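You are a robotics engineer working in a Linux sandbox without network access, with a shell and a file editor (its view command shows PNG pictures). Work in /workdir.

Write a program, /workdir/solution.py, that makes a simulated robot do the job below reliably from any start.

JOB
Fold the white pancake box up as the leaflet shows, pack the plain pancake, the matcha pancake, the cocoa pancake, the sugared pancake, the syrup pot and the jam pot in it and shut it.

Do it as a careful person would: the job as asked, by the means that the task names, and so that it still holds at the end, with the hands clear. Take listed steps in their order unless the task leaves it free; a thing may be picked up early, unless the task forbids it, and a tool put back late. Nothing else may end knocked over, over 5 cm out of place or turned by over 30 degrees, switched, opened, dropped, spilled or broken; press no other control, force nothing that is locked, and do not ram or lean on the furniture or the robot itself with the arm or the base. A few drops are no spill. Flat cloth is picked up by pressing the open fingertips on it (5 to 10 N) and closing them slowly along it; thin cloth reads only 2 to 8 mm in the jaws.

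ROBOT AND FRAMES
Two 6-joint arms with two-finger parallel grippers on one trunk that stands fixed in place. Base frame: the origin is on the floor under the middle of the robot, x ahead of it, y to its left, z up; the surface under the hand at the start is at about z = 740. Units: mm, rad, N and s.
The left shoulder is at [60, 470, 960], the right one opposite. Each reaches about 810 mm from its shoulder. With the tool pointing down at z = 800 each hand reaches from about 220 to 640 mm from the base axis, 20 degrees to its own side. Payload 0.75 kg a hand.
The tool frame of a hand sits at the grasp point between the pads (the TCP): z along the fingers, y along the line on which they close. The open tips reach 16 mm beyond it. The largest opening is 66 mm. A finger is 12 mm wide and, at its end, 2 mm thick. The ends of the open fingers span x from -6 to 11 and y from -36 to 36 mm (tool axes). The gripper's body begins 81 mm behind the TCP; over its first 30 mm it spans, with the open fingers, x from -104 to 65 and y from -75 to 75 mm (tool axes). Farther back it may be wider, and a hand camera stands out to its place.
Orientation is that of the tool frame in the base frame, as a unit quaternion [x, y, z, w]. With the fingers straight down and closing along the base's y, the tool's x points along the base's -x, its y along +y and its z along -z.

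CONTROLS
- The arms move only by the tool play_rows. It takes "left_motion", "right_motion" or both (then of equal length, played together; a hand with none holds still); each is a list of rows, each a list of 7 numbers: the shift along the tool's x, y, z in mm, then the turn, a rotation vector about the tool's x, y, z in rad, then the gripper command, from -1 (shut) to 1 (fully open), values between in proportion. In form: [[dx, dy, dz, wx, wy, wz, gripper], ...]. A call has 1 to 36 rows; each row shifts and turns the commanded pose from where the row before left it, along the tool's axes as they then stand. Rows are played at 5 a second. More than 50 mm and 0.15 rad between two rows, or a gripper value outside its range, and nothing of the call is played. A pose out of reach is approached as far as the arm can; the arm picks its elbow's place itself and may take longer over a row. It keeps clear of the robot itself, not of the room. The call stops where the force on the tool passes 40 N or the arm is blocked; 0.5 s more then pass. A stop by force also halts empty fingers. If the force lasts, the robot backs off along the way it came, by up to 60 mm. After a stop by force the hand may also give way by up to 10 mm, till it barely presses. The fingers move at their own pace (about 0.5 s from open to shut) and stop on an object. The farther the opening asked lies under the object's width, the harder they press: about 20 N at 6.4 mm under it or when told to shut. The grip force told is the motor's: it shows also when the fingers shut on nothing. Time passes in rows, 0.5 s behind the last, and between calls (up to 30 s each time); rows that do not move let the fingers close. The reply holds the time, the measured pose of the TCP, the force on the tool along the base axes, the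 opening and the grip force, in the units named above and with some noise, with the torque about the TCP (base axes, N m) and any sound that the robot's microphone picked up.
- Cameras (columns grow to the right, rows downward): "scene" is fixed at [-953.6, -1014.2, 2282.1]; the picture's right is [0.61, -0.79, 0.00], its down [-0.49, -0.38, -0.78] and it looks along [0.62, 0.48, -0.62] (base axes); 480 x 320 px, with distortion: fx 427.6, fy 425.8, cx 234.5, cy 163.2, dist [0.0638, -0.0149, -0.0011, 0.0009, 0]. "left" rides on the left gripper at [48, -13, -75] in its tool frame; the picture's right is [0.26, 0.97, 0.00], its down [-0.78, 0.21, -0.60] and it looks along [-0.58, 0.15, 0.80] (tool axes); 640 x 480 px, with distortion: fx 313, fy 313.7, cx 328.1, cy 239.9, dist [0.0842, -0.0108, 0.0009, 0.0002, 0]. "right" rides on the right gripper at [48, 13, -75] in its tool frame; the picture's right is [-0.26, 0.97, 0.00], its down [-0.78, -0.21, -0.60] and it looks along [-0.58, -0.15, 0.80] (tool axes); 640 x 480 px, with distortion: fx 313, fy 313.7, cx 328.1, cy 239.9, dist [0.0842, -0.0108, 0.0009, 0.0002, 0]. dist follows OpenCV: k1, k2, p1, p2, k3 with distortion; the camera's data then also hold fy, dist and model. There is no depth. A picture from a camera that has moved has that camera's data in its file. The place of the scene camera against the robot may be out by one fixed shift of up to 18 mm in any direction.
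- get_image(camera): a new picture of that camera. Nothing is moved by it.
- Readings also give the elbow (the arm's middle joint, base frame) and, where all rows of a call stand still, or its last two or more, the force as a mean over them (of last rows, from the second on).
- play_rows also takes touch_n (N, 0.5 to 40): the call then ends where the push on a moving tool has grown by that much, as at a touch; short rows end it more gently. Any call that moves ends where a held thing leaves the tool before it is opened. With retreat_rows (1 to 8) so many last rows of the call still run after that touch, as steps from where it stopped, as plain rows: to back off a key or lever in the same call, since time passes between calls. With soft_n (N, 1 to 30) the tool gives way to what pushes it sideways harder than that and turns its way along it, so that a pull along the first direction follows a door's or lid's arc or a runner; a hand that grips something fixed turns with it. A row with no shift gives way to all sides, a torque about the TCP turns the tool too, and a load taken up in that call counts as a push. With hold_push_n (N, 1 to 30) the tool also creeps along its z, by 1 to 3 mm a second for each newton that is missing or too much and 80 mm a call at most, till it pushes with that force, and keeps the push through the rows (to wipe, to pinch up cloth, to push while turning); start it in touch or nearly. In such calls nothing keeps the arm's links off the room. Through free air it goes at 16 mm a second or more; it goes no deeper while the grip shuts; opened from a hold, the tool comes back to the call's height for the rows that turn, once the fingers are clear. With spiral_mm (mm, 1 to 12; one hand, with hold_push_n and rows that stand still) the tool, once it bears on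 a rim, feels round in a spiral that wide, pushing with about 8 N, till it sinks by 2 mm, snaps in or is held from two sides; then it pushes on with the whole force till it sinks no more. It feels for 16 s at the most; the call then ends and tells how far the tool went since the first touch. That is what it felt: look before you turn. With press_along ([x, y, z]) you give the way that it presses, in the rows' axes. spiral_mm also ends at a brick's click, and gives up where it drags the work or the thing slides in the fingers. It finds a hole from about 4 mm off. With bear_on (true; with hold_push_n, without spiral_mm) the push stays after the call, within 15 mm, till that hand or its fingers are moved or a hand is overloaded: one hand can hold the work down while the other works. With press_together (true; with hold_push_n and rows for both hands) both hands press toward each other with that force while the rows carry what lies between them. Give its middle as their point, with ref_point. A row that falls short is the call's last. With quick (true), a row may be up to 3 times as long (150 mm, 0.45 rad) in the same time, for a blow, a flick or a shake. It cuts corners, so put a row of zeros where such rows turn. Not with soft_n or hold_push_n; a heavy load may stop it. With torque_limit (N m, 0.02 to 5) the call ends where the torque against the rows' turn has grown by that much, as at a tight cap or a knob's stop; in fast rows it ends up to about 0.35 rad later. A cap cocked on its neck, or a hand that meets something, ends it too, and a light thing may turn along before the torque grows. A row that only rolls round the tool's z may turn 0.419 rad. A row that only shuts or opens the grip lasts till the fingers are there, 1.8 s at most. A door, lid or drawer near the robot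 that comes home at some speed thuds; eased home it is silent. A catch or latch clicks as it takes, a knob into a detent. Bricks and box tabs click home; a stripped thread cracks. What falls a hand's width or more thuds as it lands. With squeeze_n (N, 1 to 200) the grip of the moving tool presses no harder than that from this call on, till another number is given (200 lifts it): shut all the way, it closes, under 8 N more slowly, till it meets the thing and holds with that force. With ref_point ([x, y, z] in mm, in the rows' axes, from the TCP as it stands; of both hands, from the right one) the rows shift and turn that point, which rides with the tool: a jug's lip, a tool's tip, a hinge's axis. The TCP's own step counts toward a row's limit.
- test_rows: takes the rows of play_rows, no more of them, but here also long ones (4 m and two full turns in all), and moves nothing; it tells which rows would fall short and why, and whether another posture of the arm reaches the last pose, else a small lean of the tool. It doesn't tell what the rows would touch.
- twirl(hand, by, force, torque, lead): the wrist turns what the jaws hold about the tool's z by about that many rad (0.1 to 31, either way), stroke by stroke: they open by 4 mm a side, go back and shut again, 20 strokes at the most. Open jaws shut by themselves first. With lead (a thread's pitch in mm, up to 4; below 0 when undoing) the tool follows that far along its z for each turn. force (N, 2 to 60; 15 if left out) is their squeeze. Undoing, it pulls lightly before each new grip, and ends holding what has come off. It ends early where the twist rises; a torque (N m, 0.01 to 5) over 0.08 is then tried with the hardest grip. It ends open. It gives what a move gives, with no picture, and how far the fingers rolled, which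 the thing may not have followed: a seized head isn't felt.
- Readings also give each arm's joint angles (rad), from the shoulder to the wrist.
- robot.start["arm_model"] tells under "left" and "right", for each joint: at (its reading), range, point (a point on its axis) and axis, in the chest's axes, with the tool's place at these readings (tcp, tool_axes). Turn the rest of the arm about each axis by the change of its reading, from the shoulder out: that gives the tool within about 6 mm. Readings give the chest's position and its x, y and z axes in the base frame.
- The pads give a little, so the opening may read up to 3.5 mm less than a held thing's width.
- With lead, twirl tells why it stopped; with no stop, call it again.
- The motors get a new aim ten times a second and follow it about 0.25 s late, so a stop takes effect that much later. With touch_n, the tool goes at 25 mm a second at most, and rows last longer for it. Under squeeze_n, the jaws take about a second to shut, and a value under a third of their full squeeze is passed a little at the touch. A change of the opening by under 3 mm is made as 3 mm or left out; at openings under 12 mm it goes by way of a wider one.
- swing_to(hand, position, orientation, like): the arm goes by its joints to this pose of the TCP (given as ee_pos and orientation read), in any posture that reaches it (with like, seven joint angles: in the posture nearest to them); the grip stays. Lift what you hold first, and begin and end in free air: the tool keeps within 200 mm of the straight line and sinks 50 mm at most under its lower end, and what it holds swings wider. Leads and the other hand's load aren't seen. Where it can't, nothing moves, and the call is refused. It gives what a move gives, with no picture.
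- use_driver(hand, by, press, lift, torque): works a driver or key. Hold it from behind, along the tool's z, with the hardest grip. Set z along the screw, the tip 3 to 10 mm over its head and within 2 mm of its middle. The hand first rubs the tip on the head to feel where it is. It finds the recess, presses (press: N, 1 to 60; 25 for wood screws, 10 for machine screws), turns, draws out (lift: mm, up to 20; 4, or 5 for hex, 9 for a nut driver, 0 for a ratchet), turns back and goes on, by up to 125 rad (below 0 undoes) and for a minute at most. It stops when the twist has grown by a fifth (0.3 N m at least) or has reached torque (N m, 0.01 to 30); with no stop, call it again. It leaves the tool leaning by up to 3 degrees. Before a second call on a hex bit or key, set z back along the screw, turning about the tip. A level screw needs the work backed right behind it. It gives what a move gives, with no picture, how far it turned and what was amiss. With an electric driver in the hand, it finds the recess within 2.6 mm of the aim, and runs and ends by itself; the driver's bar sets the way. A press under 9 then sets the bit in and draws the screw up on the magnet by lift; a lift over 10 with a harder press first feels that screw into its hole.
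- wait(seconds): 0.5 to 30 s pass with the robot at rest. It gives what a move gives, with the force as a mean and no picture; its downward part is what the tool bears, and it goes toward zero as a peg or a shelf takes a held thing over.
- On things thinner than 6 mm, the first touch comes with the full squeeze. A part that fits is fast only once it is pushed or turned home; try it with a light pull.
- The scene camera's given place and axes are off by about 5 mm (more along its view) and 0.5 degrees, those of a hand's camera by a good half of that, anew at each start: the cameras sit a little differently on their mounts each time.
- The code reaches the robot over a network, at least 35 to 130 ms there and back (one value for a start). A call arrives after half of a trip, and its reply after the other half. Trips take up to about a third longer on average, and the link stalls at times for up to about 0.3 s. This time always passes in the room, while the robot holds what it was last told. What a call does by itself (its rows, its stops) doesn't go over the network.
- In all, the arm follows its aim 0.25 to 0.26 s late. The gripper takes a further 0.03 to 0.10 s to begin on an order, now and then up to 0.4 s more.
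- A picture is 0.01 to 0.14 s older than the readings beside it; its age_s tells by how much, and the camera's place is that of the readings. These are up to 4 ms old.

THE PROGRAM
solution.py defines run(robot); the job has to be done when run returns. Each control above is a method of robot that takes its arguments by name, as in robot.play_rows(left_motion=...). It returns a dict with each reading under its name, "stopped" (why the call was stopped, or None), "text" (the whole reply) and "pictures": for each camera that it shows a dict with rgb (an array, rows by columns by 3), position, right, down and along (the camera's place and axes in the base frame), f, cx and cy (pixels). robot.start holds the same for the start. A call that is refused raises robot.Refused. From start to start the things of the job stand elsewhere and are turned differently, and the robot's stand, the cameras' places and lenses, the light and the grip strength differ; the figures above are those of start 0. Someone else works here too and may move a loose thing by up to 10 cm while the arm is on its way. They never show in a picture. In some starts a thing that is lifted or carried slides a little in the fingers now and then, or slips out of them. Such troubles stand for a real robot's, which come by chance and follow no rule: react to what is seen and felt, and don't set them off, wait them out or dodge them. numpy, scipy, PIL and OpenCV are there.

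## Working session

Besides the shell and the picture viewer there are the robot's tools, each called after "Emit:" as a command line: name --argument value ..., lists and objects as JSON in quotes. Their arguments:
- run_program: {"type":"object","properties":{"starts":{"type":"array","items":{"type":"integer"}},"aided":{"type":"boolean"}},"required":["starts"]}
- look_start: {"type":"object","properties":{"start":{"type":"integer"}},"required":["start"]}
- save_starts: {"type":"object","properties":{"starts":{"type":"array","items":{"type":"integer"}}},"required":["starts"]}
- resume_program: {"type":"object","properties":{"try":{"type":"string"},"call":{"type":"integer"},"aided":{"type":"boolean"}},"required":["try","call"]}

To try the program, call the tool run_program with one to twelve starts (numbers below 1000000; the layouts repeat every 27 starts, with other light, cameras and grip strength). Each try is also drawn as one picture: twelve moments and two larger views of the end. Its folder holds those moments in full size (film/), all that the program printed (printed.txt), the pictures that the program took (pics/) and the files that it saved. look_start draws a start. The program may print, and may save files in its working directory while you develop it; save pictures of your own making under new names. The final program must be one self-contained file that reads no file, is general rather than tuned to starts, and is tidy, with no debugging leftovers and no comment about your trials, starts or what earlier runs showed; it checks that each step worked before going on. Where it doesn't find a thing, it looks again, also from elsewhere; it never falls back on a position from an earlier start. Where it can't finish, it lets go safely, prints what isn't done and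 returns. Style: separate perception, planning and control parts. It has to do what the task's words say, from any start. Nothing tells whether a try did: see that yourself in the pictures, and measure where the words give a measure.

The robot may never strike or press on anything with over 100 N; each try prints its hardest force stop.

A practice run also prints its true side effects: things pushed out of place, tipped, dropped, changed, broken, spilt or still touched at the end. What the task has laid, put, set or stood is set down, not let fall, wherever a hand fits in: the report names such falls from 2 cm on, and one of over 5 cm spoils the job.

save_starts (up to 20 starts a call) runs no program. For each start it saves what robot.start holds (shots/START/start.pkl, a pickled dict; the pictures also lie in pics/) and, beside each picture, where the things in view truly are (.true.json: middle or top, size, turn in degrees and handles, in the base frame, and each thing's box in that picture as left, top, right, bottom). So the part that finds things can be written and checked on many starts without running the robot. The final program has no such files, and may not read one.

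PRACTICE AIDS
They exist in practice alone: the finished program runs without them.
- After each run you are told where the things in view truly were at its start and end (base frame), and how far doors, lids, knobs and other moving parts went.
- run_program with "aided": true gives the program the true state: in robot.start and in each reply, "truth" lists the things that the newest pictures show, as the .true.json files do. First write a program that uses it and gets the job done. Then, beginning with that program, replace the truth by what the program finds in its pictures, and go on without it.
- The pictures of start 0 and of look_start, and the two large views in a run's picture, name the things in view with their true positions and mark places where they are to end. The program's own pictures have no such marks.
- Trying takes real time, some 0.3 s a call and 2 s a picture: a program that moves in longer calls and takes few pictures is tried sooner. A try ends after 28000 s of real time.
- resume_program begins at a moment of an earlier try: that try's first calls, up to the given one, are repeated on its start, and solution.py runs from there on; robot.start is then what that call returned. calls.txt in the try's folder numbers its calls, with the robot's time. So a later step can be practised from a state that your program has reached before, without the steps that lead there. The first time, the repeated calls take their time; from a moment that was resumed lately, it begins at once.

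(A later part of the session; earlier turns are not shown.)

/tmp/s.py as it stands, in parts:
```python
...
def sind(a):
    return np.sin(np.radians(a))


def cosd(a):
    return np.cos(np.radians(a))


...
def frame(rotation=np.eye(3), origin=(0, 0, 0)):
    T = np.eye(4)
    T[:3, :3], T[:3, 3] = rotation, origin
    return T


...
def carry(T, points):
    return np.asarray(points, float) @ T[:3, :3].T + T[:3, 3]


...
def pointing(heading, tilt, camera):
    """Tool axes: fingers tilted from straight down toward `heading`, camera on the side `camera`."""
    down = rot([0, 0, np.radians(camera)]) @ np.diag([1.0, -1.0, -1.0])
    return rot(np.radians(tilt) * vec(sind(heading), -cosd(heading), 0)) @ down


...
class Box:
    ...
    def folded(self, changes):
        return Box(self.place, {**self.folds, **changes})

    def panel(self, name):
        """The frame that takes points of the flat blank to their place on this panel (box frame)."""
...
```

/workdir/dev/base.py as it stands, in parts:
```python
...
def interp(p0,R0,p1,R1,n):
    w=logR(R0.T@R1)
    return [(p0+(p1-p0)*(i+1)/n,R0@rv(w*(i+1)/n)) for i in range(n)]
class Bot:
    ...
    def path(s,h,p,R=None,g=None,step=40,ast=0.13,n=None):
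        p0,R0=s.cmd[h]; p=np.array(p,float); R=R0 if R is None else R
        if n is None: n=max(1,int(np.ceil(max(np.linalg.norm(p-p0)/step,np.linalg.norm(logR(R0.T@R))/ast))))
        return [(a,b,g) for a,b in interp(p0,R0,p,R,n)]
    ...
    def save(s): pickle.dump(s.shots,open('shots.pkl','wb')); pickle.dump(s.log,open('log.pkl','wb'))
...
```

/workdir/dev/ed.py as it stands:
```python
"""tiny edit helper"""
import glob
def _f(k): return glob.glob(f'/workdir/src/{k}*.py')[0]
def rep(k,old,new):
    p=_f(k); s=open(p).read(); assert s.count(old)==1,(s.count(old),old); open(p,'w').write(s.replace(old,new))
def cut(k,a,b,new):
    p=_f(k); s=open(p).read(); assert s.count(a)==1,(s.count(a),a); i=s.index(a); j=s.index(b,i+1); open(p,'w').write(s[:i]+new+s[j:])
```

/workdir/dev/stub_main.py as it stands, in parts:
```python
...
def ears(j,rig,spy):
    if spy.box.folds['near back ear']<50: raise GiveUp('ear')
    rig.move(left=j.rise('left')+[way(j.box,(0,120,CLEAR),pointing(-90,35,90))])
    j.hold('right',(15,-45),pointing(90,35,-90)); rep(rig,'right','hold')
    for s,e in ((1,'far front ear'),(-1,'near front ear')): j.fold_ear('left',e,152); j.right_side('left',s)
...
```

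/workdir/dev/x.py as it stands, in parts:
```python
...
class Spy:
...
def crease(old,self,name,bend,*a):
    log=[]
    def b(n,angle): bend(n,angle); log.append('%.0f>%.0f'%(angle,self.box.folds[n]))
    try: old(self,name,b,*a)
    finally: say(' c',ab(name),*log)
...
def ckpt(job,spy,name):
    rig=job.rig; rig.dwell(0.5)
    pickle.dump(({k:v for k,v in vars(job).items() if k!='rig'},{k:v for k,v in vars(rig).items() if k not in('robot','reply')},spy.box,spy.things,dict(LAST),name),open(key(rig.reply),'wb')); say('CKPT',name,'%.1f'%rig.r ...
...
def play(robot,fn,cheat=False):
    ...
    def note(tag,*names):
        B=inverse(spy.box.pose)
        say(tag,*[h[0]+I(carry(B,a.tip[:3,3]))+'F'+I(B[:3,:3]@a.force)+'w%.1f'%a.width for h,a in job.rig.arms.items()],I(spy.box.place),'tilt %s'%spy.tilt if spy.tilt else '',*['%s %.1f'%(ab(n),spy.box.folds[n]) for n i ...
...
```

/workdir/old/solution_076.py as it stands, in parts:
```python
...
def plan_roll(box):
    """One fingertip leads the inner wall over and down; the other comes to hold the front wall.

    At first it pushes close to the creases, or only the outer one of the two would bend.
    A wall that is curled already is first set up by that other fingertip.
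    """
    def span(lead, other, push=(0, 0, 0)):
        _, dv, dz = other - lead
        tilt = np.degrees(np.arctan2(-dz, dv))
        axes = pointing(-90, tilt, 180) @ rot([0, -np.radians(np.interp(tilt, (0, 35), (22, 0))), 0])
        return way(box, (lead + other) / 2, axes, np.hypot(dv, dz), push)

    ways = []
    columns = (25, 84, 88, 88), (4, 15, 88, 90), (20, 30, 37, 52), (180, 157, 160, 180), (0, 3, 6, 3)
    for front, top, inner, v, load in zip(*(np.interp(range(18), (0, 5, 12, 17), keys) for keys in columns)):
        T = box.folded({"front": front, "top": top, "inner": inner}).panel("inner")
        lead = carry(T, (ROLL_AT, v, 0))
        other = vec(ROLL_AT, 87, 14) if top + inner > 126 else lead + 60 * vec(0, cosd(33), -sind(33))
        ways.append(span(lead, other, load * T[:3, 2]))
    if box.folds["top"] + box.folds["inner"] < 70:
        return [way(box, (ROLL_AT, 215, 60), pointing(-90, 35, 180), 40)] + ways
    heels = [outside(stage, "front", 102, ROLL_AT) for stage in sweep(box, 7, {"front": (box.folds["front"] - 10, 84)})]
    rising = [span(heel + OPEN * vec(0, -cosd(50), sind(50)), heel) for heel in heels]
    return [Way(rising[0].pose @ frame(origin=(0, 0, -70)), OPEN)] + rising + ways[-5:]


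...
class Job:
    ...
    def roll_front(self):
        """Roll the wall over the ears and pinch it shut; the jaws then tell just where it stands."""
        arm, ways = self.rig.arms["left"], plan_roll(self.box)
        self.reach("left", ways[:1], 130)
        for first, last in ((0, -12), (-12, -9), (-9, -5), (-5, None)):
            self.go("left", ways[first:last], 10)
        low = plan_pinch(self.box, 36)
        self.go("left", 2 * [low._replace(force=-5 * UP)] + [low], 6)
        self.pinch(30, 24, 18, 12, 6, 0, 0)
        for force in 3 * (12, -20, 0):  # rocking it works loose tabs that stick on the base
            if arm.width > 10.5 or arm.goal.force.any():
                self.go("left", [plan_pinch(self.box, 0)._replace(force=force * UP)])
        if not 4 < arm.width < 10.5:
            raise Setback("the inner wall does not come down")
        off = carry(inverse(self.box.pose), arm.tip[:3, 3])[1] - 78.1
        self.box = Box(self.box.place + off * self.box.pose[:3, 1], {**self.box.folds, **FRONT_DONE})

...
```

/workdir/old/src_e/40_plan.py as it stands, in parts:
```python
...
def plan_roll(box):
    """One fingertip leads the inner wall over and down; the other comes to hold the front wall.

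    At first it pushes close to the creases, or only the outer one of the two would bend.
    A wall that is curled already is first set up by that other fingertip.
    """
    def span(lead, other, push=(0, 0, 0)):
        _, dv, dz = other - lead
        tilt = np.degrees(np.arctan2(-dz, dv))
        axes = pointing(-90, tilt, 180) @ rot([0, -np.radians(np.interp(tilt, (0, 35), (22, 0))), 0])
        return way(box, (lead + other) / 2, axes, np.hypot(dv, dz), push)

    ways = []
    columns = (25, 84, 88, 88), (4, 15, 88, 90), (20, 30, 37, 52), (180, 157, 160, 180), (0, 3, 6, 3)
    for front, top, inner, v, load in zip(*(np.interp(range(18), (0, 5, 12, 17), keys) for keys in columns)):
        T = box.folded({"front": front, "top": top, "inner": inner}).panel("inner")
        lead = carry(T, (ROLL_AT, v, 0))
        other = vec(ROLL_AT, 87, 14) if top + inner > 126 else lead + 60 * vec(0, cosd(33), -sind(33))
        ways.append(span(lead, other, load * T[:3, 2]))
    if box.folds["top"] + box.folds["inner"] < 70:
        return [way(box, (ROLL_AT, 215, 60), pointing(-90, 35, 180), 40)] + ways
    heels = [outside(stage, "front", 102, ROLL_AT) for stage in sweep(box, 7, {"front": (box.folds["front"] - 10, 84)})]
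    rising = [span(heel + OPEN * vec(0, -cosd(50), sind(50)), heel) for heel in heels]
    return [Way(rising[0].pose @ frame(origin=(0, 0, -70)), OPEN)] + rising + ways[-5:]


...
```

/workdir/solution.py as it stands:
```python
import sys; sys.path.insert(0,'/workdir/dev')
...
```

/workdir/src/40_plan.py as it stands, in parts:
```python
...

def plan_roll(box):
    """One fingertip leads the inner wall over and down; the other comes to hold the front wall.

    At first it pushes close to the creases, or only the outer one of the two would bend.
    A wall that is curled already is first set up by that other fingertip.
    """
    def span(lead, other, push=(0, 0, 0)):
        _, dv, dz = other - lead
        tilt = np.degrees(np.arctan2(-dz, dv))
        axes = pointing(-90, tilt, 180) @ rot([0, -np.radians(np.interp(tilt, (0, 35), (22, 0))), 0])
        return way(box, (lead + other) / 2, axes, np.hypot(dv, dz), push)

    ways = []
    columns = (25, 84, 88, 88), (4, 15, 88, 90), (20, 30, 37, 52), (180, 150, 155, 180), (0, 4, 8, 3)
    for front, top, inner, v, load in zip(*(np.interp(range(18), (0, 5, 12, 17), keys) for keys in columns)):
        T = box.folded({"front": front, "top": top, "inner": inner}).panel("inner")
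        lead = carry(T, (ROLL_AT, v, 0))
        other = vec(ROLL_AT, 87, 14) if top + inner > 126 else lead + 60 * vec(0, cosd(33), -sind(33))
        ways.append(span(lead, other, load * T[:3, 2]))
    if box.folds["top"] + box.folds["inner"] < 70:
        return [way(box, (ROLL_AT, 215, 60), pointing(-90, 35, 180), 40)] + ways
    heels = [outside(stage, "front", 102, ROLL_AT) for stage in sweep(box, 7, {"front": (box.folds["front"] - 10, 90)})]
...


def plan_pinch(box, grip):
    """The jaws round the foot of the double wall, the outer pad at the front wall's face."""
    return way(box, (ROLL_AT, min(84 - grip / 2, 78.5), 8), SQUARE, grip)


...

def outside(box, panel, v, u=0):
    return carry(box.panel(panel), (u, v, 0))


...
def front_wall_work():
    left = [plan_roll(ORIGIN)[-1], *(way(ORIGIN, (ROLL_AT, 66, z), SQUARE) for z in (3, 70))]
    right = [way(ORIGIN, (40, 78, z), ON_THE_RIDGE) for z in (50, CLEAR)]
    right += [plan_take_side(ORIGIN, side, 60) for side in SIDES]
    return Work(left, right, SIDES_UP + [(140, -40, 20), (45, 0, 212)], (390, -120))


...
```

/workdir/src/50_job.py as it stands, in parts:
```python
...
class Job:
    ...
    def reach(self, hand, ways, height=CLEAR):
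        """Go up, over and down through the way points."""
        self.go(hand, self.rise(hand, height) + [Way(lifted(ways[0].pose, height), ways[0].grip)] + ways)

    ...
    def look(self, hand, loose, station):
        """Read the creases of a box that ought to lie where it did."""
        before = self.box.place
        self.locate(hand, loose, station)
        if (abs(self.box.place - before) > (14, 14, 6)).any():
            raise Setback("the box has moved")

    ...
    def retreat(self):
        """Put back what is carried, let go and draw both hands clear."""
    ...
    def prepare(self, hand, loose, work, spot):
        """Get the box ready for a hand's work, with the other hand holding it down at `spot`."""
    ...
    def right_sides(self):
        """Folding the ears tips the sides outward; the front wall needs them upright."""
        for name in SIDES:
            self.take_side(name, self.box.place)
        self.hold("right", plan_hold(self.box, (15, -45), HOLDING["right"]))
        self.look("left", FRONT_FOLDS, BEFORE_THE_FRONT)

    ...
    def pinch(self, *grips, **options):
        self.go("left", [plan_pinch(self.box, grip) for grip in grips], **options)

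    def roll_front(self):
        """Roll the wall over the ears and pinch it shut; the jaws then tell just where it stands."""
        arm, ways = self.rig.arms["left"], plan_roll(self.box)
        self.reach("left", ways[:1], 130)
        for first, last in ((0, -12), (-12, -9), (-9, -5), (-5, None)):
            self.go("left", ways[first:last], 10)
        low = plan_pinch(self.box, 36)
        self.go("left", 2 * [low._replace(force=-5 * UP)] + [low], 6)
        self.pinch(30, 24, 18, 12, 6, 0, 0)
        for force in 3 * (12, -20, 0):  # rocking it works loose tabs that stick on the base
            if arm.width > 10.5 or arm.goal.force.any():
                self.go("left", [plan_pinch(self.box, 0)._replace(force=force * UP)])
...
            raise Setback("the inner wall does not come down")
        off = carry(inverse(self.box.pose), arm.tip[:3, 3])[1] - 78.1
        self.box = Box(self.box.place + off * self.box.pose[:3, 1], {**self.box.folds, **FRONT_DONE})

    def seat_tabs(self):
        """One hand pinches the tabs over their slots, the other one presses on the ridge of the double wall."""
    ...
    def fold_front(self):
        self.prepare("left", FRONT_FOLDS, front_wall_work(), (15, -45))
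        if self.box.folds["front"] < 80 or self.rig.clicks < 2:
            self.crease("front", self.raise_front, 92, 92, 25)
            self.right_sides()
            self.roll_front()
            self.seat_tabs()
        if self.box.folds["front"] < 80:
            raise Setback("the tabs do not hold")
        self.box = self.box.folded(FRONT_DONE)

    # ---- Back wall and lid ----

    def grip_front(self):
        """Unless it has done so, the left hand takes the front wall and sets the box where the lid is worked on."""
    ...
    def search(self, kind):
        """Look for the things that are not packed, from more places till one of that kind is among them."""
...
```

```bash
cd /workdir; python3 - <<'E'
import sys,glob,re; sys.path.insert(0,'dev')
from ed import *
rep('50','''            self.pinch(36, OPEN, OPEN)  # between jaws half open, its edge would catch like a pawl
''','''            self.go("left", 3 * [low._replace(grip=OPEN)])  # in jaws half open, its edge would catch like a pawl
''')
rep('50','if not 4 < arm.width < 10.5:','if not 6 < arm.width < 10.5:')
rep('40','''(box.folds["front"] - 10, 84)})]
    rising = [span(heel + OPEN * vec(0, -cosd(50), sind(50)), heel) for heel in heels]
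    return [Way(rising[0].pose @ frame(origin=(0, 0, -70)), OPEN)] + rising + ways[-5:]
''','''(box.folds["front"] - 10, 90)})]
    rising = [span(heel + OPEN * vec(0, -cosd(50), sind(50)), heel, (0, -7, 0)) for heel in heels]
    folding = [span(vec(ROLL_AT, v, z), vec(ROLL_AT, 83, heel), (0, -8, -4))
               for v, z, heel in ((68, 66, 44), (68, 57, 38), (62, 48, 26), (52, 38, 16))]
    return [Way(rising[0].pose @ frame(origin=(0, 0, -70)), OPEN)] + rising + folding + ways[-2:]
''')
from collections import Counter
print(Counter(re.search(r' (w\d+) ',l).group(1) for f in glob.glob('runs/07[0-7]*/verb.txt') for l in [l for l in open(f) if ' pinch:' in l][:1]))
E
cat > dev/e7.py <<'E'
import x
from x import *
def go(job,note):
    if not job.retrying:
        job.retrying=True
        job.prepare("left", FRONT_FOLDS, front_wall_work(), (15, -45)); job.right_sides(); ckpt(job,job.rig.robot,'fold_front_ears')
    job.roll_front(); job.seat_tabs(); note('done','front','top','inner')
def run(robot): x.play(robot,go)
E
printf "import sys; sys.path.insert(0,'/workdir/dev')\nfrom e7 import run\n" > solution.py
```

```text
Counter({'w8': 17, 'w9': 3})
```

Emit:
resume_program --try "086_start114" --call 205 --aided true

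```text
start 114: the program ran to its end; ended at 680 s after 50 calls; force stops 1, the hardest at 40 N; side effects: pancake box is still touched; pancake box inner is still touched; picture: runs/087_start114/film.png
truly, at the start (base frame, mm): white pancake box middle [363.0, -101.0, 741.0], turned 178.0 degrees; plain pancake middle [502.0, 243.0, 756.0], turned -121.0 degrees; white pancake box inside top [363.0, -103.0, 743.0], turned 178.0 degrees; matcha pancake middle [546.0, 317.0, 756.0], turned -41.0 degrees; cocoa pancake middle [424.0, 289.0, 756.0], turned 39.0 degrees; sugared pancake middle [469.0, 363.0, 756.0], turned 119.0 degrees; syrup pot middle [347.0, 335.0, 756.0], turned 59.0 degrees; jam pot middle [391.0, 409.0, 756.0], turned 59.0 degrees; white pancake box right front ear middle [239.0, 11.0, 741.0], turned to -0.0 degrees (shut 90.0, open 0.0); white pancake box wall top middle [368.0, 37.0, 741.0], turned to -0.0 degrees (shut 90.0, open 0.0); white pancake box front wall middle [367.0, 7.0, 741.0], turned to -0.0 degrees (shut 90.0, open 0.0); white pancake box inner wall middle [369.0, 67.0, 741.0], turned to -0.0 degrees (shut 90.0, open 0.0); white pancake box right side middle [235.0, -97.0, 741.0], turned to 0.0 degrees (shut 90.0, open 0.0); steel tray middle [445.0, 327.0, 746.0], turned 59.0 degrees; white pancake box left front ear middle [495.0, 3.0, 741.0], turned to -0.0 degrees (shut 90.0, open 0.0); white pancake box right back ear middle [232.0, -204.0, 741.0], turned to 0.0 degrees (shut 90.0, open 0.0)
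truly, at the end (base frame, mm): white pancake box middle [368.0, -122.0, 741.0], turned -180.0 degrees; plain pancake middle [502.0, 243.0, 756.0], turned -121.0 degrees; white pancake box inside top [368.0, -123.0, 743.0], turned -180.0 degrees; matcha pancake middle [546.0, 317.0, 756.0], turned -41.0 degrees; cocoa pancake middle [424.0, 289.0, 756.0], turned 39.0 degrees; sugared pancake middle [469.0, 363.0, 756.0], turned 119.0 degrees; syrup pot middle [347.0, 335.0, 756.0], turned 59.0 degrees; jam pot middle [391.0, 409.0, 756.0], turned 59.0 degrees; white pancake box front wall middle [368.0, -29.0, 766.0], turned to 65.2 degrees (shut 90.0, open 0.0); white pancake box inner wall middle [368.0, -41.0, 803.0], turned to 91.1 degrees (shut 90.0, open 0.0); white pancake box wall top middle [367.0, -17.0, 793.0], turned to 8.4 degrees (shut 90.0, open 0.0); white pancake box right front ear middle [286.0, -44.0, 775.0], turned to 91.0 degrees (shut 90.0, open 0.0); white pancake box back wall middle [368.0, -230.0, 742.0], turned to 0.1 degrees (shut 90.0, open 0.0); white pancake box left back ear middle [449.0, -200.0, 775.0], turned to 89.3 degrees (shut 90.0, open 0.0); white pancake box left front ear middle [449.0, -44.0, 775.0], turned to 91.3 degrees (shut 90.0, open 0.0); white pancake box left side middle [477.0, -121.0, 767.0], turned to 73.1 degrees (shut 90.0, open 0.0)
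truly, parts that move: white pancake box right front ear turns from 90 (shut) to 0 (open) degrees: -0 at the start, -0 to 152.9 on the way, 91 at the end; white pancake box wall top turns from 90 (shut) to 0 (open) degrees: -0 at the start, -0 to 19.7 on the way, 8.4 at the end; white pancake box front wall turns from 90 (shut) to 0 (open) degrees: -0 at the start, -0 to 89.5 on the way, 65.2 at the end; white pancake box inner wall turns from 90 (shut) to 0 (open) degrees: -0 at the start, -0 to 143.6 on the way, 91.1 at the end; white pancake box right side turns from 90 (shut) to 0 (open) degrees: 0 at the start, 0 to 89.7 on the way, 88.9 at the end; white pancake box left front ear turns from 90 (shut) to 0 (open) degrees: -0 at the start, -0 to 91.3 on the way, 91.3 at the end; white pancake box right back ear turns from 90 (shut) to 0 (open) degrees: 0 at the start, 0 to 90.2 on the way, 90 at the end; white pancake box back wall turns from 90 (shut) to 0 (open) degrees: 0 at the start, -0.2 to 3.4 on the way, 0.1 at the end
```

```bash
cd /workdir; dev/lg 1; grep "seat_tabs\|pinch\|roll_front" runs/087_start114/verb.txt | sed 's/ [nf][sb]e\? [-0-9]*//g' | cut -c1-130 | head -24
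```

```text
== 087_start114
 odd 590 l d(0 0 0) s0.94 top 27/8 inner 63/82
 odd 635 l d(0 1 0) s0.88 top 27/8? inner 63/82
   ! 654 stopped in row 11 (left hand): the held thing left the tool; the commanded pose is now the measured one
   ! 658 stopped in row 4 (left hand): the held thing left the tool; the commanded pose is now the measured one
SETBACK 680 the inner wall does not come down ['roll_front:288'] (368 -122 0) front 65 top 8 inner 91 nfe 91 fs 73 ffe 91 fbe 89
GIVEUP the inner wall does not come down

front_ears/229
644 roll_front:277 l (-24 129 84) e(0 1 2) F(-2 2 0) w66 (379 -120 -2) front 50 top 8 inner 82 nfe 88
647 roll_front:279 l (-24 76 39) e(-7 -6 5) F(1 2 -1) w66 (379 -120 -2) front 61 top 8 inner 82 nfe 88
648 roll_front:279 l (-23 70 45) e(-7 -1 -1) F(-4 10 -3) w66 (378 -121 -2) front 63 top 7 inner 82 nfe 88
650 roll_front:279 l (-23 79 55) e(-8 5 -18) F(0 12 -6) w44 (379 -124 -1) tilt 3 front 27 top 2 inner 120 back 3 nfe 88
656 roll_front:279 l (-23 72 20) e(2 7 -6) F(0 2 0) w39 (379 -124 -1) front 54 top 12 inner 131 nfe 135
661 roll_front:281 l (-17 72 8) e(4 3 0) F(2 -1 1) w36 (374 -126 0) front 74 top 12 inner 132 nfe 153
664 pinch:272 l (-14 81 8) e(0 -3 0) F(6 -13 -4) w32 (371 -123 0) tilt 1 front 70 top 8 inner 142 back 1 nfe 147
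665 roll_front:285 l (-14 81 8) e(0 -4 1) F(-1 0 -7) w32 (371 -123 0) tilt 2 front 70 top 8 inner 143 back 2 nfe 147
667 roll_front:285 l (-13 80 8) e(-2 -3 -3) F(10 -18 9) w32 (370 -122 0) front 70 top 8 inner 143 nfe 148
668 roll_front:285 l (-12 80 8) e(-2 -2 -3) F(4 -11 -5) w32 (369 -122 0) front 70 top 8 inner 143 nfe 148
670 roll_front:285 l (-12 80 8) e(-1 -3 0) F(-1 -3 -7) w31 (369 -122 0) tilt 1 front 70 top 8 inner 143 back 1 nfe 147
672 roll_front:285 l (-12 79 8) e(-3 -2 -2) F(6 -10 5) w31 (369 -121 0) front 71 top 8 inner 143 nfe 148
673 roll_front:285 l (-12 79 8) e(-3 -2 1) F(-1 0 -4) w31 (369 -121 0) tilt 2 front 70 top 8 inner 143 back 2 nfe 147
675 roll_front:285 l (-12 79 8) e(-2 -3 4) F(-2 1 -6) w31 (369 -121 0) tilt 3 front 70 top 8 inner 143 back 3 nfe 147
677 roll_front:285 l (-11 79 8) e(-3 -2 -2) F(5 -13 6) w30 (368 -121 0) front 71 top 8 inner 144 nfe 148
678 roll_front:285 l (-11 79 8) e(-3 -2 0) F(2 -7 -4) w30 (368 -121 0) tilt 1 front 71 top 8 inner 144 back 1 nfe 147
680 roll_front:287 l (-11 68 8) e(1 1 0) F(2 -6 0) w66 (368 -122 0) front 65 top 8 inner 91 nfe 91 ffe 91
SETBACK 680 the inner wall does not come down ['roll_front:288'] (368 -122 0) front 65 top 8 inner 91 nfe 91 ffe 91
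```

```bash
cd /workdir; python3 - <<'E'
import sys,glob,re; sys.path.insert(0,'dev')
from ed import *
rep('40','''(box.folds["front"] - 10, 90)})]
    rising = [span(heel + OPEN * vec(0, -cosd(50), sind(50)), heel, (0, -7, 0)) for heel in heels]
    folding = [span(vec(ROLL_AT, v, z), vec(ROLL_AT, 83, heel), (0, -8, -4))
               for v, z, heel in ((68, 66, 44), (68, 57, 38), (62, 48, 26), (52, 38, 16))]
    return [Way(rising[0].pose @ frame(origin=(0, 0, -70)), OPEN)] + rising + folding + ways[-2:]
''','''(box.folds["front"] - 10, 84)})]
    rising = [span(heel + OPEN * vec(0, -cosd(50), sind(50)), heel) for heel in heels]
    return [Way(rising[0].pose @ frame(origin=(0, 0, -70)), OPEN)] + rising + ways[-5:]


def plan_unroll(box):
    """The shut fingers stroke a curled front wall flat again, from inside the box."""
    path = (35, 45), (110, 40), (150, 20), (175, 7), (160, 70)
    return [way(box, (-10, v, z), pointing(-45, 24, 180), 0) for v, z in path]
''')
E
cat > dev/e7.py <<'E'
import x
from x import *
def go(job,note):
    W=plan_unroll(job.box); job.reach('left',W[:1],130); note('in','front','top','inner')
    for w in W[1:]: job.go('left',[w],10); note('un','front','top','inner')
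    job.retreat(); job.retrying=True; ckpt(job,job.rig.robot,'fold_front_ears')
    job.fold_front(); note('done','front','top','inner')
def run(robot): x.play(robot,go)
E
```

```text
(no output)
```

Emit:
resume_program --try "087_start114" --call 229 --aided true

```text
start 114: the program ran to its end; ended at 820 s after 58 calls; force stops 0; side effects: pancake box is still touched; picture: runs/088_start114/film.png
truly, at the start (base frame, mm): white pancake box middle [363.0, -101.0, 741.0], turned 178.0 degrees; plain pancake middle [502.0, 243.0, 756.0], turned -121.0 degrees; white pancake box inside top [363.0, -103.0, 743.0], turned 178.0 degrees; matcha pancake middle [546.0, 317.0, 756.0], turned -41.0 degrees; cocoa pancake middle [424.0, 289.0, 756.0], turned 39.0 degrees; sugared pancake middle [469.0, 363.0, 756.0], turned 119.0 degrees; syrup pot middle [347.0, 335.0, 756.0], turned 59.0 degrees; jam pot middle [391.0, 409.0, 756.0], turned 59.0 degrees; white pancake box right front ear middle [239.0, 11.0, 741.0], turned to -0.0 degrees (shut 90.0, open 0.0); white pancake box wall top middle [368.0, 37.0, 741.0], turned to -0.0 degrees (shut 90.0, open 0.0); white pancake box front wall middle [367.0, 7.0, 741.0], turned to -0.0 degrees (shut 90.0, open 0.0); white pancake box inner wall middle [369.0, 67.0, 741.0], turned to -0.0 degrees (shut 90.0, open 0.0); white pancake box right side middle [235.0, -97.0, 741.0], turned to 0.0 degrees (shut 90.0, open 0.0); steel tray middle [445.0, 327.0, 746.0], turned 59.0 degrees; white pancake box left front ear middle [495.0, 3.0, 741.0], turned to -0.0 degrees (shut 90.0, open 0.0); white pancake box right back ear middle [232.0, -204.0, 741.0], turned to 0.0 degrees (shut 90.0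, open 0.0)
truly, at the end (base frame, mm): white pancake box middle [375.0, -123.0, 741.0], turned 178.0 degrees; plain pancake middle [502.0, 243.0, 756.0], turned -121.0 degrees; white pancake box inside top [375.0, -125.0, 743.0], turned 178.0 degrees; matcha pancake middle [546.0, 317.0, 756.0], turned -41.0 degrees; cocoa pancake middle [424.0, 289.0, 756.0], turned 39.0 degrees; sugared pancake middle [469.0, 363.0, 756.0], turned 119.0 degrees; syrup pot middle [347.0, 335.0, 756.0], turned 59.0 degrees; jam pot middle [391.0, 409.0, 756.0], turned 59.0 degrees; white pancake box back wall middle [371.0, -231.0, 741.0], turned to 0.0 degrees (shut 90.0, open 0.0); white pancake box left back ear middle [445.0, -204.0, 769.0], turned to 89.3 degrees (shut 90.0, open 0.0); white pancake box right back ear middle [299.0, -198.0, 769.0], turned to 90.0 degrees (shut 90.0, open 0.0); white pancake box left side middle [477.0, -127.0, 768.0], turned to 88.2 degrees (shut 90.0, open 0.0); white pancake box right side middle [273.0, -119.0, 768.0], turned to 88.9 degrees (shut 90.0, open 0.0); white pancake box left front ear middle [451.0, -47.0, 769.0], turned to 89.0 degrees (shut 90.0, open 0.0); white pancake box right front ear middle [305.0, -41.0, 769.0], turned to 88.0 degrees (shut 90.0, open 0.0); white pancake box front wall middle [379.0, -16.0, 748.0], turned to 15.1 degrees (shut 90.0, open 0.0)
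truly, parts that move: white pancake box right front ear turns from 90 (shut) to 0 (open) degrees: -0 at the start, -0 to 88.1 on the way, 88 at the end; white pancake box wall top turns from 90 (shut) to 0 (open) degrees: -0 at the start, -0 to 9.4 on the way, 6.2 at the end; white pancake box front wall turns from 90 (shut) to 0 (open) degrees: -0 at the start, -0 to 50.5 on the way, 15.1 at the end; white pancake box inner wall turns from 90 (shut) to 0 (open) degrees: -0 at the start, -0 to 81.7 on the way, 41 at the end; white pancake box right side turns from 90 (shut) to 0 (open) degrees: 0 at the start, 0 to 89.7 on the way, 88.9 at the end; white pancake box left front ear turns from 90 (shut) to 0 (open) degrees: -0 at the start, -0 to 89 on the way, 89 at the end; white pancake box right back ear turns from 90 (shut) to 0 (open) degrees: 0 at the start, 0 to 90.1 on the way, 90 at the end; white pancake box lid flap turns from 90 (shut) to 0 (open) degrees: 0 at the start, 0 to 0 on the way, 0 at the end
```

```bash
cd /workdir; dev/lg 1; grep "raise_front\|pinch\|roll_front" runs/088_start114/verb.txt | sed 's/ [nf][sb]e\? [-0-9]*//g' | cut -c1-130 | head -16
```

```text
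== 088_start114
in l(-5 32 49)F(-2 3 0)w0.0 r(21 -46 6)F(3 4 18)w0.0 (379 -120 -2)  front 50.2 top 7.5 inner 81.7
un l(-5 109 40)F(1 -2 -1)w0.0 r(20 -46 6)F(3 4 20)w0.0 (379 -120 -2)  front 22.9 top 3.7 inner 50.5
un l(-5 148 20)F(1 -3 -1)w0.0 r(20 -46 6)F(3 2 19)w0.0 (379 -120 -2)  front 1.7 top 3.0 inner 45.0
un l(-6 172 12)F(1 -3 1)w0.0 r(20 -46 6)F(3 3 19)w0.0 (379 -120 -2)  front -0.0 top 0.2 inner 10.5
un l(-4 160 69)F(3 -3 -1)w0.0 r(20 -47 6)F(4 3 19)w0.0 (379 -120 -2)  front 14.5 top 4.7 inner 35.6
 odd 673 l d(-1 -1 0) s0.90 top 25/5 inner 17/36
 odd 718 l d(0 -1 0) s0.80 top 24/6? inner 23/42?
 odd 752 l d(0 0 0) s0.81 top 23/6? inner 23/42?
 odd 785 l d(0 0 0) s0.82 top 23/6? inner 23/42?
 odd 818 l d(0 0 0) s0.84 top 23/6? inner 23/41?
SETBACK 818 the front does not stay folded ['fold_front:318', 'crease:102'] (375 -123 -2) front 15 ns 89 nfe 88 nbe 90 fs 88 ffe 89 fbe 89
GIVEUP the front does not stay folded
front 92>15 92>15 92>15 92>15
front_ears/241
709 raise_front:267 l (26 30 97) e(-3 -1 -2) F(2 -3 -1) w40 (376 -122 -2) front 26 top 8 inner 52 ffe 89
714 raise_front:268 l (26 213 60) e(0 1 0) F(-2 0 -1) w40 (376 -122 -2) front 16 top 6 inner 42
742 raise_front:267 l (25 30 97) e(-4 -3 1) F(-4 4 -1) w40 (376 -123 -2) front 26 top 8 inner 52 ffe 89
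748 raise_front:268 l (27 213 60) e(-2 -1 -1) F(1 -1 -2) w40 (375 -123 -2) front 16 top 6 inner 42
776 raise_front:267 l (26 30 97) e(-4 -2 -1) F(3 -3 -1) w40 (375 -123 -2) front 26 top 8 inner 52 ffe 89
780 raise_front:268 l (27 213 60) e(0 -1 -1) F(4 -2 -1) w40 (375 -123 -2) front 16 top 6 inner 42
808 raise_front:267 l (26 30 97) e(-5 -3 1) F(0 -1 0) w40 (375 -123 -2) front 26 inner 52 ffe 89
814 raise_front:268 l (27 213 60) e(-1 -2 2) F(1 -1 -1) w40 (375 -123 -2) front 15 top 6 inner 41
```

```bash
cd /workdir; python3 - <<'E'
import sys,glob,re; sys.path.insert(0,'dev')
from ed import *
cut('40','def plan_roll(box)','def plan_unroll','''def plan_roll(box):
    """One fingertip leads the inner wall over and down; the other comes to hold the front wall.

    At first it pushes close to the creases, or only the outer one of the two would bend.
    """
    ways = [way(box, (ROLL_AT, 215, 60), pointing(-90, 35, 180), 40)]
    start = np.clip(box.folds["front"] - 8, 14, 25)
    columns = (start, 84, 88, 88), (4, 15, 88, 90), (20, 30, 37, 52), (155 + start, 150, 155, 180), (0, 4, 8, 3)
    for front, top, inner, v, load in zip(*(np.interp(range(18), (0, 5, 12, 17), keys) for keys in columns)):
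        T = box.folded({"front": front, "top": top, "inner": inner}).panel("inner")
        lead = carry(T, (ROLL_AT, v, 0))
        other = vec(ROLL_AT, 87, 14) if top + inner > 126 else lead + vec(0, 50, -min(33, lead[2] - 12))
        _, dv, dz = other - lead
        tilt = np.degrees(np.arctan2(-dz, dv))
        axes = pointing(-90, tilt, 180) @ rot([0, -np.radians(np.interp(tilt, (0, 35), (22, 0))), 0])
        ways.append(way(box, (lead + other) / 2, axes, np.hypot(dv, dz), load * T[:3, 2]))
    return ways


''')
rep('40','''def outside(box, panel, v, u=0):
    return carry(box.panel(panel), (u, v, 0))''','''def outside(box, panel, v):
    return carry(box.panel(panel), (0, v, 0))''')
rep('50','''    def roll_front(self):
        """Roll the wall over the ears and pinch it shut; the jaws then tell just where it stands."""
        arm, ways = self.rig.arms["left"], plan_roll(self.box)
        self.reach("left", ways[:1], 130)
        for first, last in ((0, -12), (-12, -9), (-9, -5), (-5, None)):
            self.go("left", ways[first:last], 10)
        low = plan_pinch(self.box, 36)
''','''    def roll_front(self):
        """Roll the wall over the ears. One that has sprung back from an earlier roll is stroked flat first."""
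        if self.box.folds["front"] > 25 and self.box.folds["top"] + self.box.folds["inner"] > 65:
            self.reach("left", plan_unroll(self.box), 130)
            self.look("left", FRONT_FOLDS, BEFORE_THE_FRONT)
        self.crease("front", self.raise_front, 92, 92, 11)
        self.right_sides()
        ways = plan_roll(self.box)
        self.reach("left", ways[:1], 130)
        for first, last in ((0, 7), (7, 10), (10, 14), (14, None)):
            self.go("left", ways[first:last], 10)

    def close_front(self):
        """Pinch the double wall shut; the jaws then tell just where it stands."""
        arm, low = self.rig.arms["left"], plan_pinch(self.box, 36)
''')
rep('50','''            self.crease("front", self.raise_front, 92, 92, 25)
            self.right_sides()
            self.roll_front()
            self.seat_tabs()
''','''            if self.box.folds["front"] < 80:
                self.roll_front()
            else:  # one tab holds already
                self.reach("left", [plan_pinch(self.box, 36)._replace(grip=46)])
            self.close_front()
            self.seat_tabs()
''')
E
grep -n "outside(" src/*.py | cut -c1-170
cat > dev/e7.py <<'E'
import x
from x import *
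def go(job,note):
    if job.rig.arms['left'].width<20: job.retreat()
    job.retrying=True
    job.fold_front(); note('done','front','top','inner')
def run(robot): x.play(robot,go)
E
```

```text
src/40_plan.py:239:def outside(box, panel, v):
src/40_plan.py:248:        front = outside(stage, "lid", np.interp(i, (2, 8), (-265, -188)))
src/40_plan.py:259:        front = outside(stage, "flap", -318)
src/40_plan.py:262:        lower.append(straddle(box, outside(stage, "lid", -245) + 4 * UP, outside(stage, "flap", -318), 10))
src/40_plan.py:264:        press.append(straddle(box, outside(stage, "lid", -235), vec(0, v, 61), 10))
```

Emit:
resume_program --try "086_start114" --call 205 --aided true

```text
start 114: the program ran to its end; ended at 667 s after 34 calls; force stops 1, the hardest at 40 N; side effects: pancake box is still touched; pancake box front is still touched; pancake box inner is still touched; picture: runs/089_start114/film.png
truly, at the start (base frame, mm): white pancake box middle [363.0, -101.0, 741.0], turned 178.0 degrees; plain pancake middle [502.0, 243.0, 756.0], turned -121.0 degrees; white pancake box inside top [363.0, -103.0, 743.0], turned 178.0 degrees; matcha pancake middle [546.0, 317.0, 756.0], turned -41.0 degrees; cocoa pancake middle [424.0, 289.0, 756.0], turned 39.0 degrees; sugared pancake middle [469.0, 363.0, 756.0], turned 119.0 degrees; syrup pot middle [347.0, 335.0, 756.0], turned 59.0 degrees; jam pot middle [391.0, 409.0, 756.0], turned 59.0 degrees; white pancake box right front ear middle [239.0, 11.0, 741.0], turned to -0.0 degrees (shut 90.0, open 0.0); white pancake box wall top middle [368.0, 37.0, 741.0], turned to -0.0 degrees (shut 90.0, open 0.0); white pancake box front wall middle [367.0, 7.0, 741.0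], turned to -0.0 degrees (shut 90.0, open 0.0); white pancake box inner wall middle [369.0, 67.0, 741.0], turned to -0.0 degrees (shut 90.0, open 0.0); white pancake box right side middle [235.0, -97.0, 741.0], turned to 0.0 degrees (shut 90.0, open 0.0); steel tray middle [445.0, 327.0, 746.0], turned 59.0 degrees; white pancake box left front ear middle [495.0, 3.0, 741.0], turned to -0.0 degrees (shut 90.0, open 0.0); white pancake box right back ear middle [232.0, -204.0, 741.0], turned to 0.0 degrees (shut 90.0, open 0.0)
truly, at the end (base frame, mm): white pancake box middle [381.0, -124.0, 741.0], turned 177.0 degrees; plain pancake middle [502.0, 243.0, 756.0], turned -121.0 degrees; white pancake box inside top [381.0, -126.0, 743.0], turned 177.0 degrees; matcha pancake middle [546.0, 317.0, 756.0], turned -41.0 degrees; sugared pancake middle [469.0, 363.0, 756.0], turned 119.0 degrees; syrup pot middle [347.0, 335.0, 756.0], turned 59.0 degrees; white pancake box inner wall middle [384.0, -58.0, 796.0], turned to 104.2 degrees (shut 90.0, open 0.0); white pancake box wall top middle [385.0, -32.0, 797.0], turned to 7.4 degrees (shut 90.0, open 0.0); white pancake box front wall middle [385.0, -38.0, 768.0], turned to 78.8 degrees (shut 90.0, open 0.0); white pancake box back wall middle [376.0, -232.0, 741.0], turned to 0.0 degrees (shut 90.0, open 0.0); white pancake box right front ear middle [306.0, -61.0, 767.0], turned to 129.0 degrees (shut 90.0, open 0.0); white pancake box left back ear middle [450.0, -206.0, 769.0], turned to 89.4 degrees (shut 90.0, open 0.0); white pancake box right back ear middle [306.0, -199.0, 767.0], turned to 90.1 degrees (shut 90.0, open 0.0); white pancake box left side middle [483.0, -129.0, 768.0], turned to 88.3 degrees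 (shut 90.0, open 0.0); white pancake box left front ear middle [458.0, -50.0, 769.0], turned to 90.6 degrees (shut 90.0, open 0.0); white pancake box right side middle [281.0, -119.0, 768.0], turned to 91.9 degrees (shut 90.0, open 0.0)
truly, parts that move: white pancake box right front ear turns from 90 (shut) to 0 (open) degrees: -0 at the start, -0 to 129.2 on the way, 129 at the end; white pancake box wall top turns from 90 (shut) to 0 (open) degrees: -0 at the start, -0 to 7.6 on the way, 7.4 at the end; white pancake box front wall turns from 90 (shut) to 0 (open) degrees: -0 at the start, -0 to 79 on the way, 78.8 at the end; white pancake box inner wall turns from 90 (shut) to 0 (open) degrees: -0 at the start, -0 to 107.2 on the way, 104.2 at the end; white pancake box right side turns from 90 (shut) to 0 (open) degrees: 0 at the start, 0 to 91.9 on the way, 91.9 at the end; white pancake box left front ear turns from 90 (shut) to 0 (open) degrees: -0 at the start, -0 to 106 on the way, 90.6 at the end; white pancake box right back ear turns from 90 (shut) to 0 (open) degrees: 0 at the start, 0 to 90.1 on the way, 90.1 at the end; white pancake box lid flap turns from 90 (shut) to 0 (open) degrees: 0 at the start, 0 to 0 on the way, 0 at the end
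```

Emit:
resume_program --try "080_start114" --call 187 --aided true

```text
start 114: the program ran to its end; ended at 640 s after 33 calls; force stops 0; side effects: none; picture: runs/090_start114/film.png
truly, at the start (base frame, mm): white pancake box middle [363.0, -101.0, 741.0], turned 178.0 degrees; plain pancake middle [502.0, 243.0, 756.0], turned -121.0 degrees; white pancake box inside top [363.0, -103.0, 743.0], turned 178.0 degrees; matcha pancake middle [546.0, 317.0, 756.0], turned -41.0 degrees; cocoa pancake middle [424.0, 289.0, 756.0], turned 39.0 degrees; sugared pancake middle [469.0, 363.0, 756.0], turned 119.0 degrees; syrup pot middle [347.0, 335.0, 756.0], turned 59.0 degrees; jam pot middle [391.0, 409.0, 756.0], turned 59.0 degrees; white pancake box right front ear middle [239.0, 11.0, 741.0], turned to -0.0 degrees (shut 90.0, open 0.0); white pancake box wall top middle [368.0, 37.0, 741.0], turned to -0.0 degrees (shut 90.0, open 0.0); white pancake box front wall middle [367.0, 7.0, 741.0], turned to -0.0 degrees (shut 90.0, open 0.0); white pancake box inner wall middle [369.0, 67.0, 741.0], turned to -0.0 degrees (shut 90.0, open 0.0); white pancake box right side middle [235.0, -97.0, 741.0], turned to 0.0 degrees (shut 90.0, open 0.0); steel tray middle [445.0, 327.0, 746.0], turned 59.0 degrees; white pancake box left front ear middle [495.0, 3.0, 741.0], turned to -0.0 degrees (shut 90.0, open 0.0); white pancake box right back ear middle [232.0, -204.0, 741.0], turned to 0.0 degrees (shut 90.0, open 0.0)
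truly, at the end (base frame, mm): white pancake box middle [384.0, -132.0, 742.0], turned -177.0 degrees; plain pancake middle [502.0, 243.0, 756.0], turned -121.0 degrees; white pancake box inside top [384.0, -134.0, 743.0], turned -177.0 degrees; matcha pancake middle [546.0, 317.0, 756.0], turned -41.0 degrees; cocoa pancake middle [424.0, 289.0, 756.0], turned 39.0 degrees; sugared pancake middle [469.0, 363.0, 756.0], turned 119.0 degrees; syrup pot middle [347.0, 335.0, 756.0], turned 59.0 degrees; jam pot middle [391.0, 409.0, 756.0], turned 59.0 degrees; white pancake box inner wall middle [381.0, -58.0, 769.0], turned to 93.2 degrees (shut 90.0, open 0.0); white pancake box front wall middle [380.0, -50.0, 768.0], turned to 89.5 degrees (shut 90.0, open 0.0); white pancake box right front ear middle [308.0, -57.0, 768.0], turned to 89.6 degrees (shut 90.0, open 0.0); white pancake box wall top middle [380.0, -54.0, 795.0], turned to 86.1 degrees (shut 90.0, open 0.0); white pancake box right side middle [282.0, -137.0, 768.0], turned to 89.3 degrees (shut 90.0, open 0.0); white pancake box left front ear middle [453.0, -50.0, 769.0], turned to 89.6 degrees (shut 90.0, open 0.0); white pancake box left side middle [486.0, -127.0, 768.0], turned to 89.0 degrees (shut 90.0, open 0.0); white pancake box right back ear middle [316.0, -214.0, 768.0], turned to 90.0 degrees (shut 90.0, open 0.0)
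truly, parts that move: white pancake box right front ear turns from 90 (shut) to 0 (open) degrees: -0 at the start, -0 to 90.1 on the way, 89.6 at the end; white pancake box wall top turns from 90 (shut) to 0 (open) degrees: -0 at the start, -0 to 96.4 on the way, 86.1 at the end; white pancake box front wall turns from 90 (shut) to 0 (open) degrees: -0 at the start, -0 to 90.5 on the way, 89.5 at the end; white pancake box inner wall turns from 90 (shut) to 0 (open) degrees: -0 at the start, -0 to 109.6 on the way, 93.2 at the end; white pancake box right side turns from 90 (shut) to 0 (open) degrees: 0 at the start, 0 to 90 on the way, 89.3 at the end; white pancake box left front ear turns from 90 (shut) to 0 (open) degrees: -0 at the start, -0 to 90.5 on the way, 89.6 at the end; white pancake box right back ear turns from 90 (shut) to 0 (open) degrees: 0 at the start, 0 to 90.2 on the way, 90 at the end; white pancake box back wall turns from 90 (shut) to 0 (open) degrees: 0 at the start, 0 to 0.1 on the way, 0 at the end
```

```bash
cd /workdir; dev/lg 2; for r in 089 090; do grep "raise_front\|pinch\|roll_front\|retreat" runs/${r}_start114/verb.txt | sed 's/ [nf][sb]e\? [-0-9]*//g' | cut -c1-130 | head -10; done
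```

```text
== 089_start114
 odd 590 l d(0 0 0) s0.94 top 25/8 inner 66/82
 odd 614 l d(-1 0 0) s0.83 front 25/16 top 31/5? inner 6/53?
 odd 647 l d(0 0 0) s0.62 top 37/5? inner 12/53?
   ! 665 stopped in row 13 (left hand): the force on the tool passed its limit at 40 N (the readings are from after the stop); the commanded pose is now the me
SETBACK 666 stopped in row 13 (left hand): the force on the tool passed  ['fold_front:327', 'roll_front:284'] (381 -124 -3) front 79 inner 104 nfe 129 nbe 90 fs 88 ffe 91 fbe 89
GIVEUP stopped in row 13 (left hand): the force on the tool passed its limit at 40 N (the readings are from after the stop); the commanded pose is now the measured one
front

== 090_start114
 odd 579 l d(0 -1 0) s0.83 top 90/70 inner 90/108
   ! 600 stopped in row 4 (left hand): the held thing left the tool; the commanded pose is now the measured one
   ! 617 heard: click, click
done l(-23 74 6)F(0 2 0)w35.7 r(-3 -129 204)F(3 1 0)w66.1 (384 -132 3)  front 89.5 top 86.1 inner 93.2


610 roll_front:277 l (-5 158 70) e(-1 -1 1) F(2 -3 -1) w0 (378 -118 -2) front 16 top 5 inner 53 nfe 88
654 roll_front:282 l (-24 213 60) e(2 0 1) F(1 0 0) w40 (378 -119 -2) front 16 inner 53 ffe 89
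659 roll_front:284 l (-24 105 52) e(-3 -3 0) F(0 1 1) w60 (378 -119 -2) front 57 inner 90 nfe 88 ffe 89
660 roll_front:284 l (-24 95 47) e(-4 2 -5) F(2 -2 1) w60 (378 -120 -2) front 56 inner 105 nfe 88 ffe 89
662 roll_front:284 l (-24 89 32) e(-2 2 6) F(-6 1 13) w61 (378 -120 -2) front 61 inner 107 nfe 104 ffe 106
SETBACK 666 stopped in row 13 (left hand): the force on the tool passed  ['fold_front:327', 'roll_front:284'] (381 -124 -3) front 
666 roll_front:284 l (-26 70 46) e(0 0 0) F(0 0 0) w41 (381 -124 -3) front 79 inner 104 nfe 129 ffe 91
562 retreat:113 l (-41 77 130) e(-2 0 -1) F(0 0 -1) w22 (382 -123 0) front 90 top 70 inner 109 nfe 90
571 retreat:113 r (21 -73 130) e(-1 -1 0) F(-3 -1 -2) w0 (382 -123 0) top 70 inner 108
604 pinch:272 l (-24 78 8) e(1 -1 -2) F(2 -6 3) w8 (382 -125 0) front 90 top 70 inner 110 nfe 90
613 pinch:272 l (-25 77 8) e(0 0 -2) F(-2 4 0) w8 (381 -125 -1) front 90 top 72 inner 109 nfe 90 ffe 90
614 pinch:272 l (-25 77 8) e(0 0 -2) F(-3 5 1) w8 (381 -125 -1) front 90 top 72 inner 108 nfe 90 ffe 90
617 pinch:272 l (-24 76 8) e(-1 1 -3) F(-4 6 -1) w13 (380 -125 -1) front 90 top 80 inner 99 nfe 90 ffe 90
619 pinch:272 l (-25 70 8) e(-1 1 -3) F(-1 -2 0) w36 (385 -129 2) front 90 top 85 inner 94 nfe 90 ffe 90
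```

```bash
cd /workdir; cp old/src_e/40_plan.py src/40_plan.py; python3 - <<'E'
import sys,glob,re; sys.path.insert(0,'dev')
from ed import *
rep('40',"(180, 157, 160, 180), (0, 3, 6, 3)","(180, 150, 155, 180), (0, 4, 8, 3)")
cut('50','    def roll_front(self):','    def close_front','''    def roll_front(self):
        """Raise the wall and roll it over the ears."""
        self.crease("front", self.raise_front, 92, 92, 25)
        self.right_sides()
        ways = plan_roll(self.box)
        self.reach("left", ways[:1], 130)
        for first, last in ((0, -12), (-12, -9), (-9, -5), (-5, None)):
            self.go("left", ways[first:last], 10)

''')
rep('50','else:  # one tab holds already','else:  # the tabs have caught already')
E
diff old/src_e/50_job.py src/50_job.py; cat dev/build; dev/build; python3 -m pyflakes solution.py; awk 'length>120' solution.py | wc -l
python3 - <<'E'
from PIL import Image
import glob
# the last picture of the open, packed box in each unaided try
W=Image.new('RGB',(4*400,3*300))
for i,d in enumerate(sorted(glob.glob('runs/076_*'))):
    fs=sorted(glob.glob(d+'/pics/*_left.png')); W.paste(Image.open(fs[-2]).convert('RGB').resize((400,300)),((i%4)*400,(i//4)*300))
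W.save('pics/packed076.png')
E
```

```text
111,112c111,113
<             slack = Way(arm.tip, min(OPEN, arm.width + 14))
<             self.go(hand, 3 * [slack] + [Way(arm.tip @ frame(origin=(0, 0, -45)))], 12, squeeze=200)
---
>             slack = Way(arm.tip, min(OPEN, arm.width + 14) if arm.width > 0.8 else 0)
>             back = arm.tip @ frame(origin=(0, 0, -45))
>             self.go(hand, 3 * [slack] + [Way(back), Way(lifted(back, 130))], 12, squeeze=200)
113a115
>             self.rig.anchor(hand)
117,118c119,121
<         self.retrying = False
<         for _ in range(3):
---
>         setbacks = []
>         while len(setbacks) < 5:
>             self.retrying = bool(setbacks)
119a123,124
>                 if self.retrying:
>                     self.retreat()
121,124c126,128
<             except Setback:
<                 self.retrying = True
<                 self.retreat()
<         return step(self)
---
>             except Setback as setback:
>                 setbacks.append(setback)
>         raise setbacks[-1]
271,272c275,278
<         """Roll the wall over the ears and pinch it shut; the jaws then tell just where it stands."""
<         arm, ways = self.rig.arms["left"], plan_roll(self.box)
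---
>         """Raise the wall and roll it over the ears."""
>         self.crease("front", self.raise_front, 92, 92, 25)
>         self.right_sides()
>         ways = plan_roll(self.box)
276c282,285
<         low = plan_pinch(self.box, 36)
---
> 
>     def close_front(self):
>         """Pinch the double wall shut; the jaws then tell just where it stands."""
>         arm, low = self.rig.arms["left"], plan_pinch(self.box, 36)
282c291,292
<         if not 4 < arm.width < 10.5:
---
>         if not 6 < arm.width < 10.5:
>             self.go("left", 3 * [low._replace(grip=OPEN)])  # in jaws half open, its edge would catch like a pawl
298,299c308,309
<             if self.rig.arms["right"].tip[2, 3] < TABLE + 48:
<                 self.look("right", {}, FROM_BEHIND)
---
>             if self.rig.clicks < 2 or self.rig.arms["right"].tip[2, 3] < TABLE + 48:
>                 self.locate("right", {}, FROM_BEHIND)
303d312
<             self.go("right", [press(5)])
314,316c323,327
<             self.crease("front", self.raise_front, 92, 92, 25)
<             self.right_sides()
<             self.roll_front()
---
>             if self.box.folds["front"] < 80:
>                 self.roll_front()
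>             else:  # the tabs have caught already
>                 self.reach("left", [plan_pinch(self.box, 36)._replace(grip=46)])
>             self.close_front()
#!/usr/bin/env python3
import glob
open('/workdir/solution.py','w').write('\n\n\n'.join(open(f).read().strip('\n') for f in sorted(glob.glob('/workdir/src/*.py')))+'\n')
0
python3.13: No module named pyflakes
```

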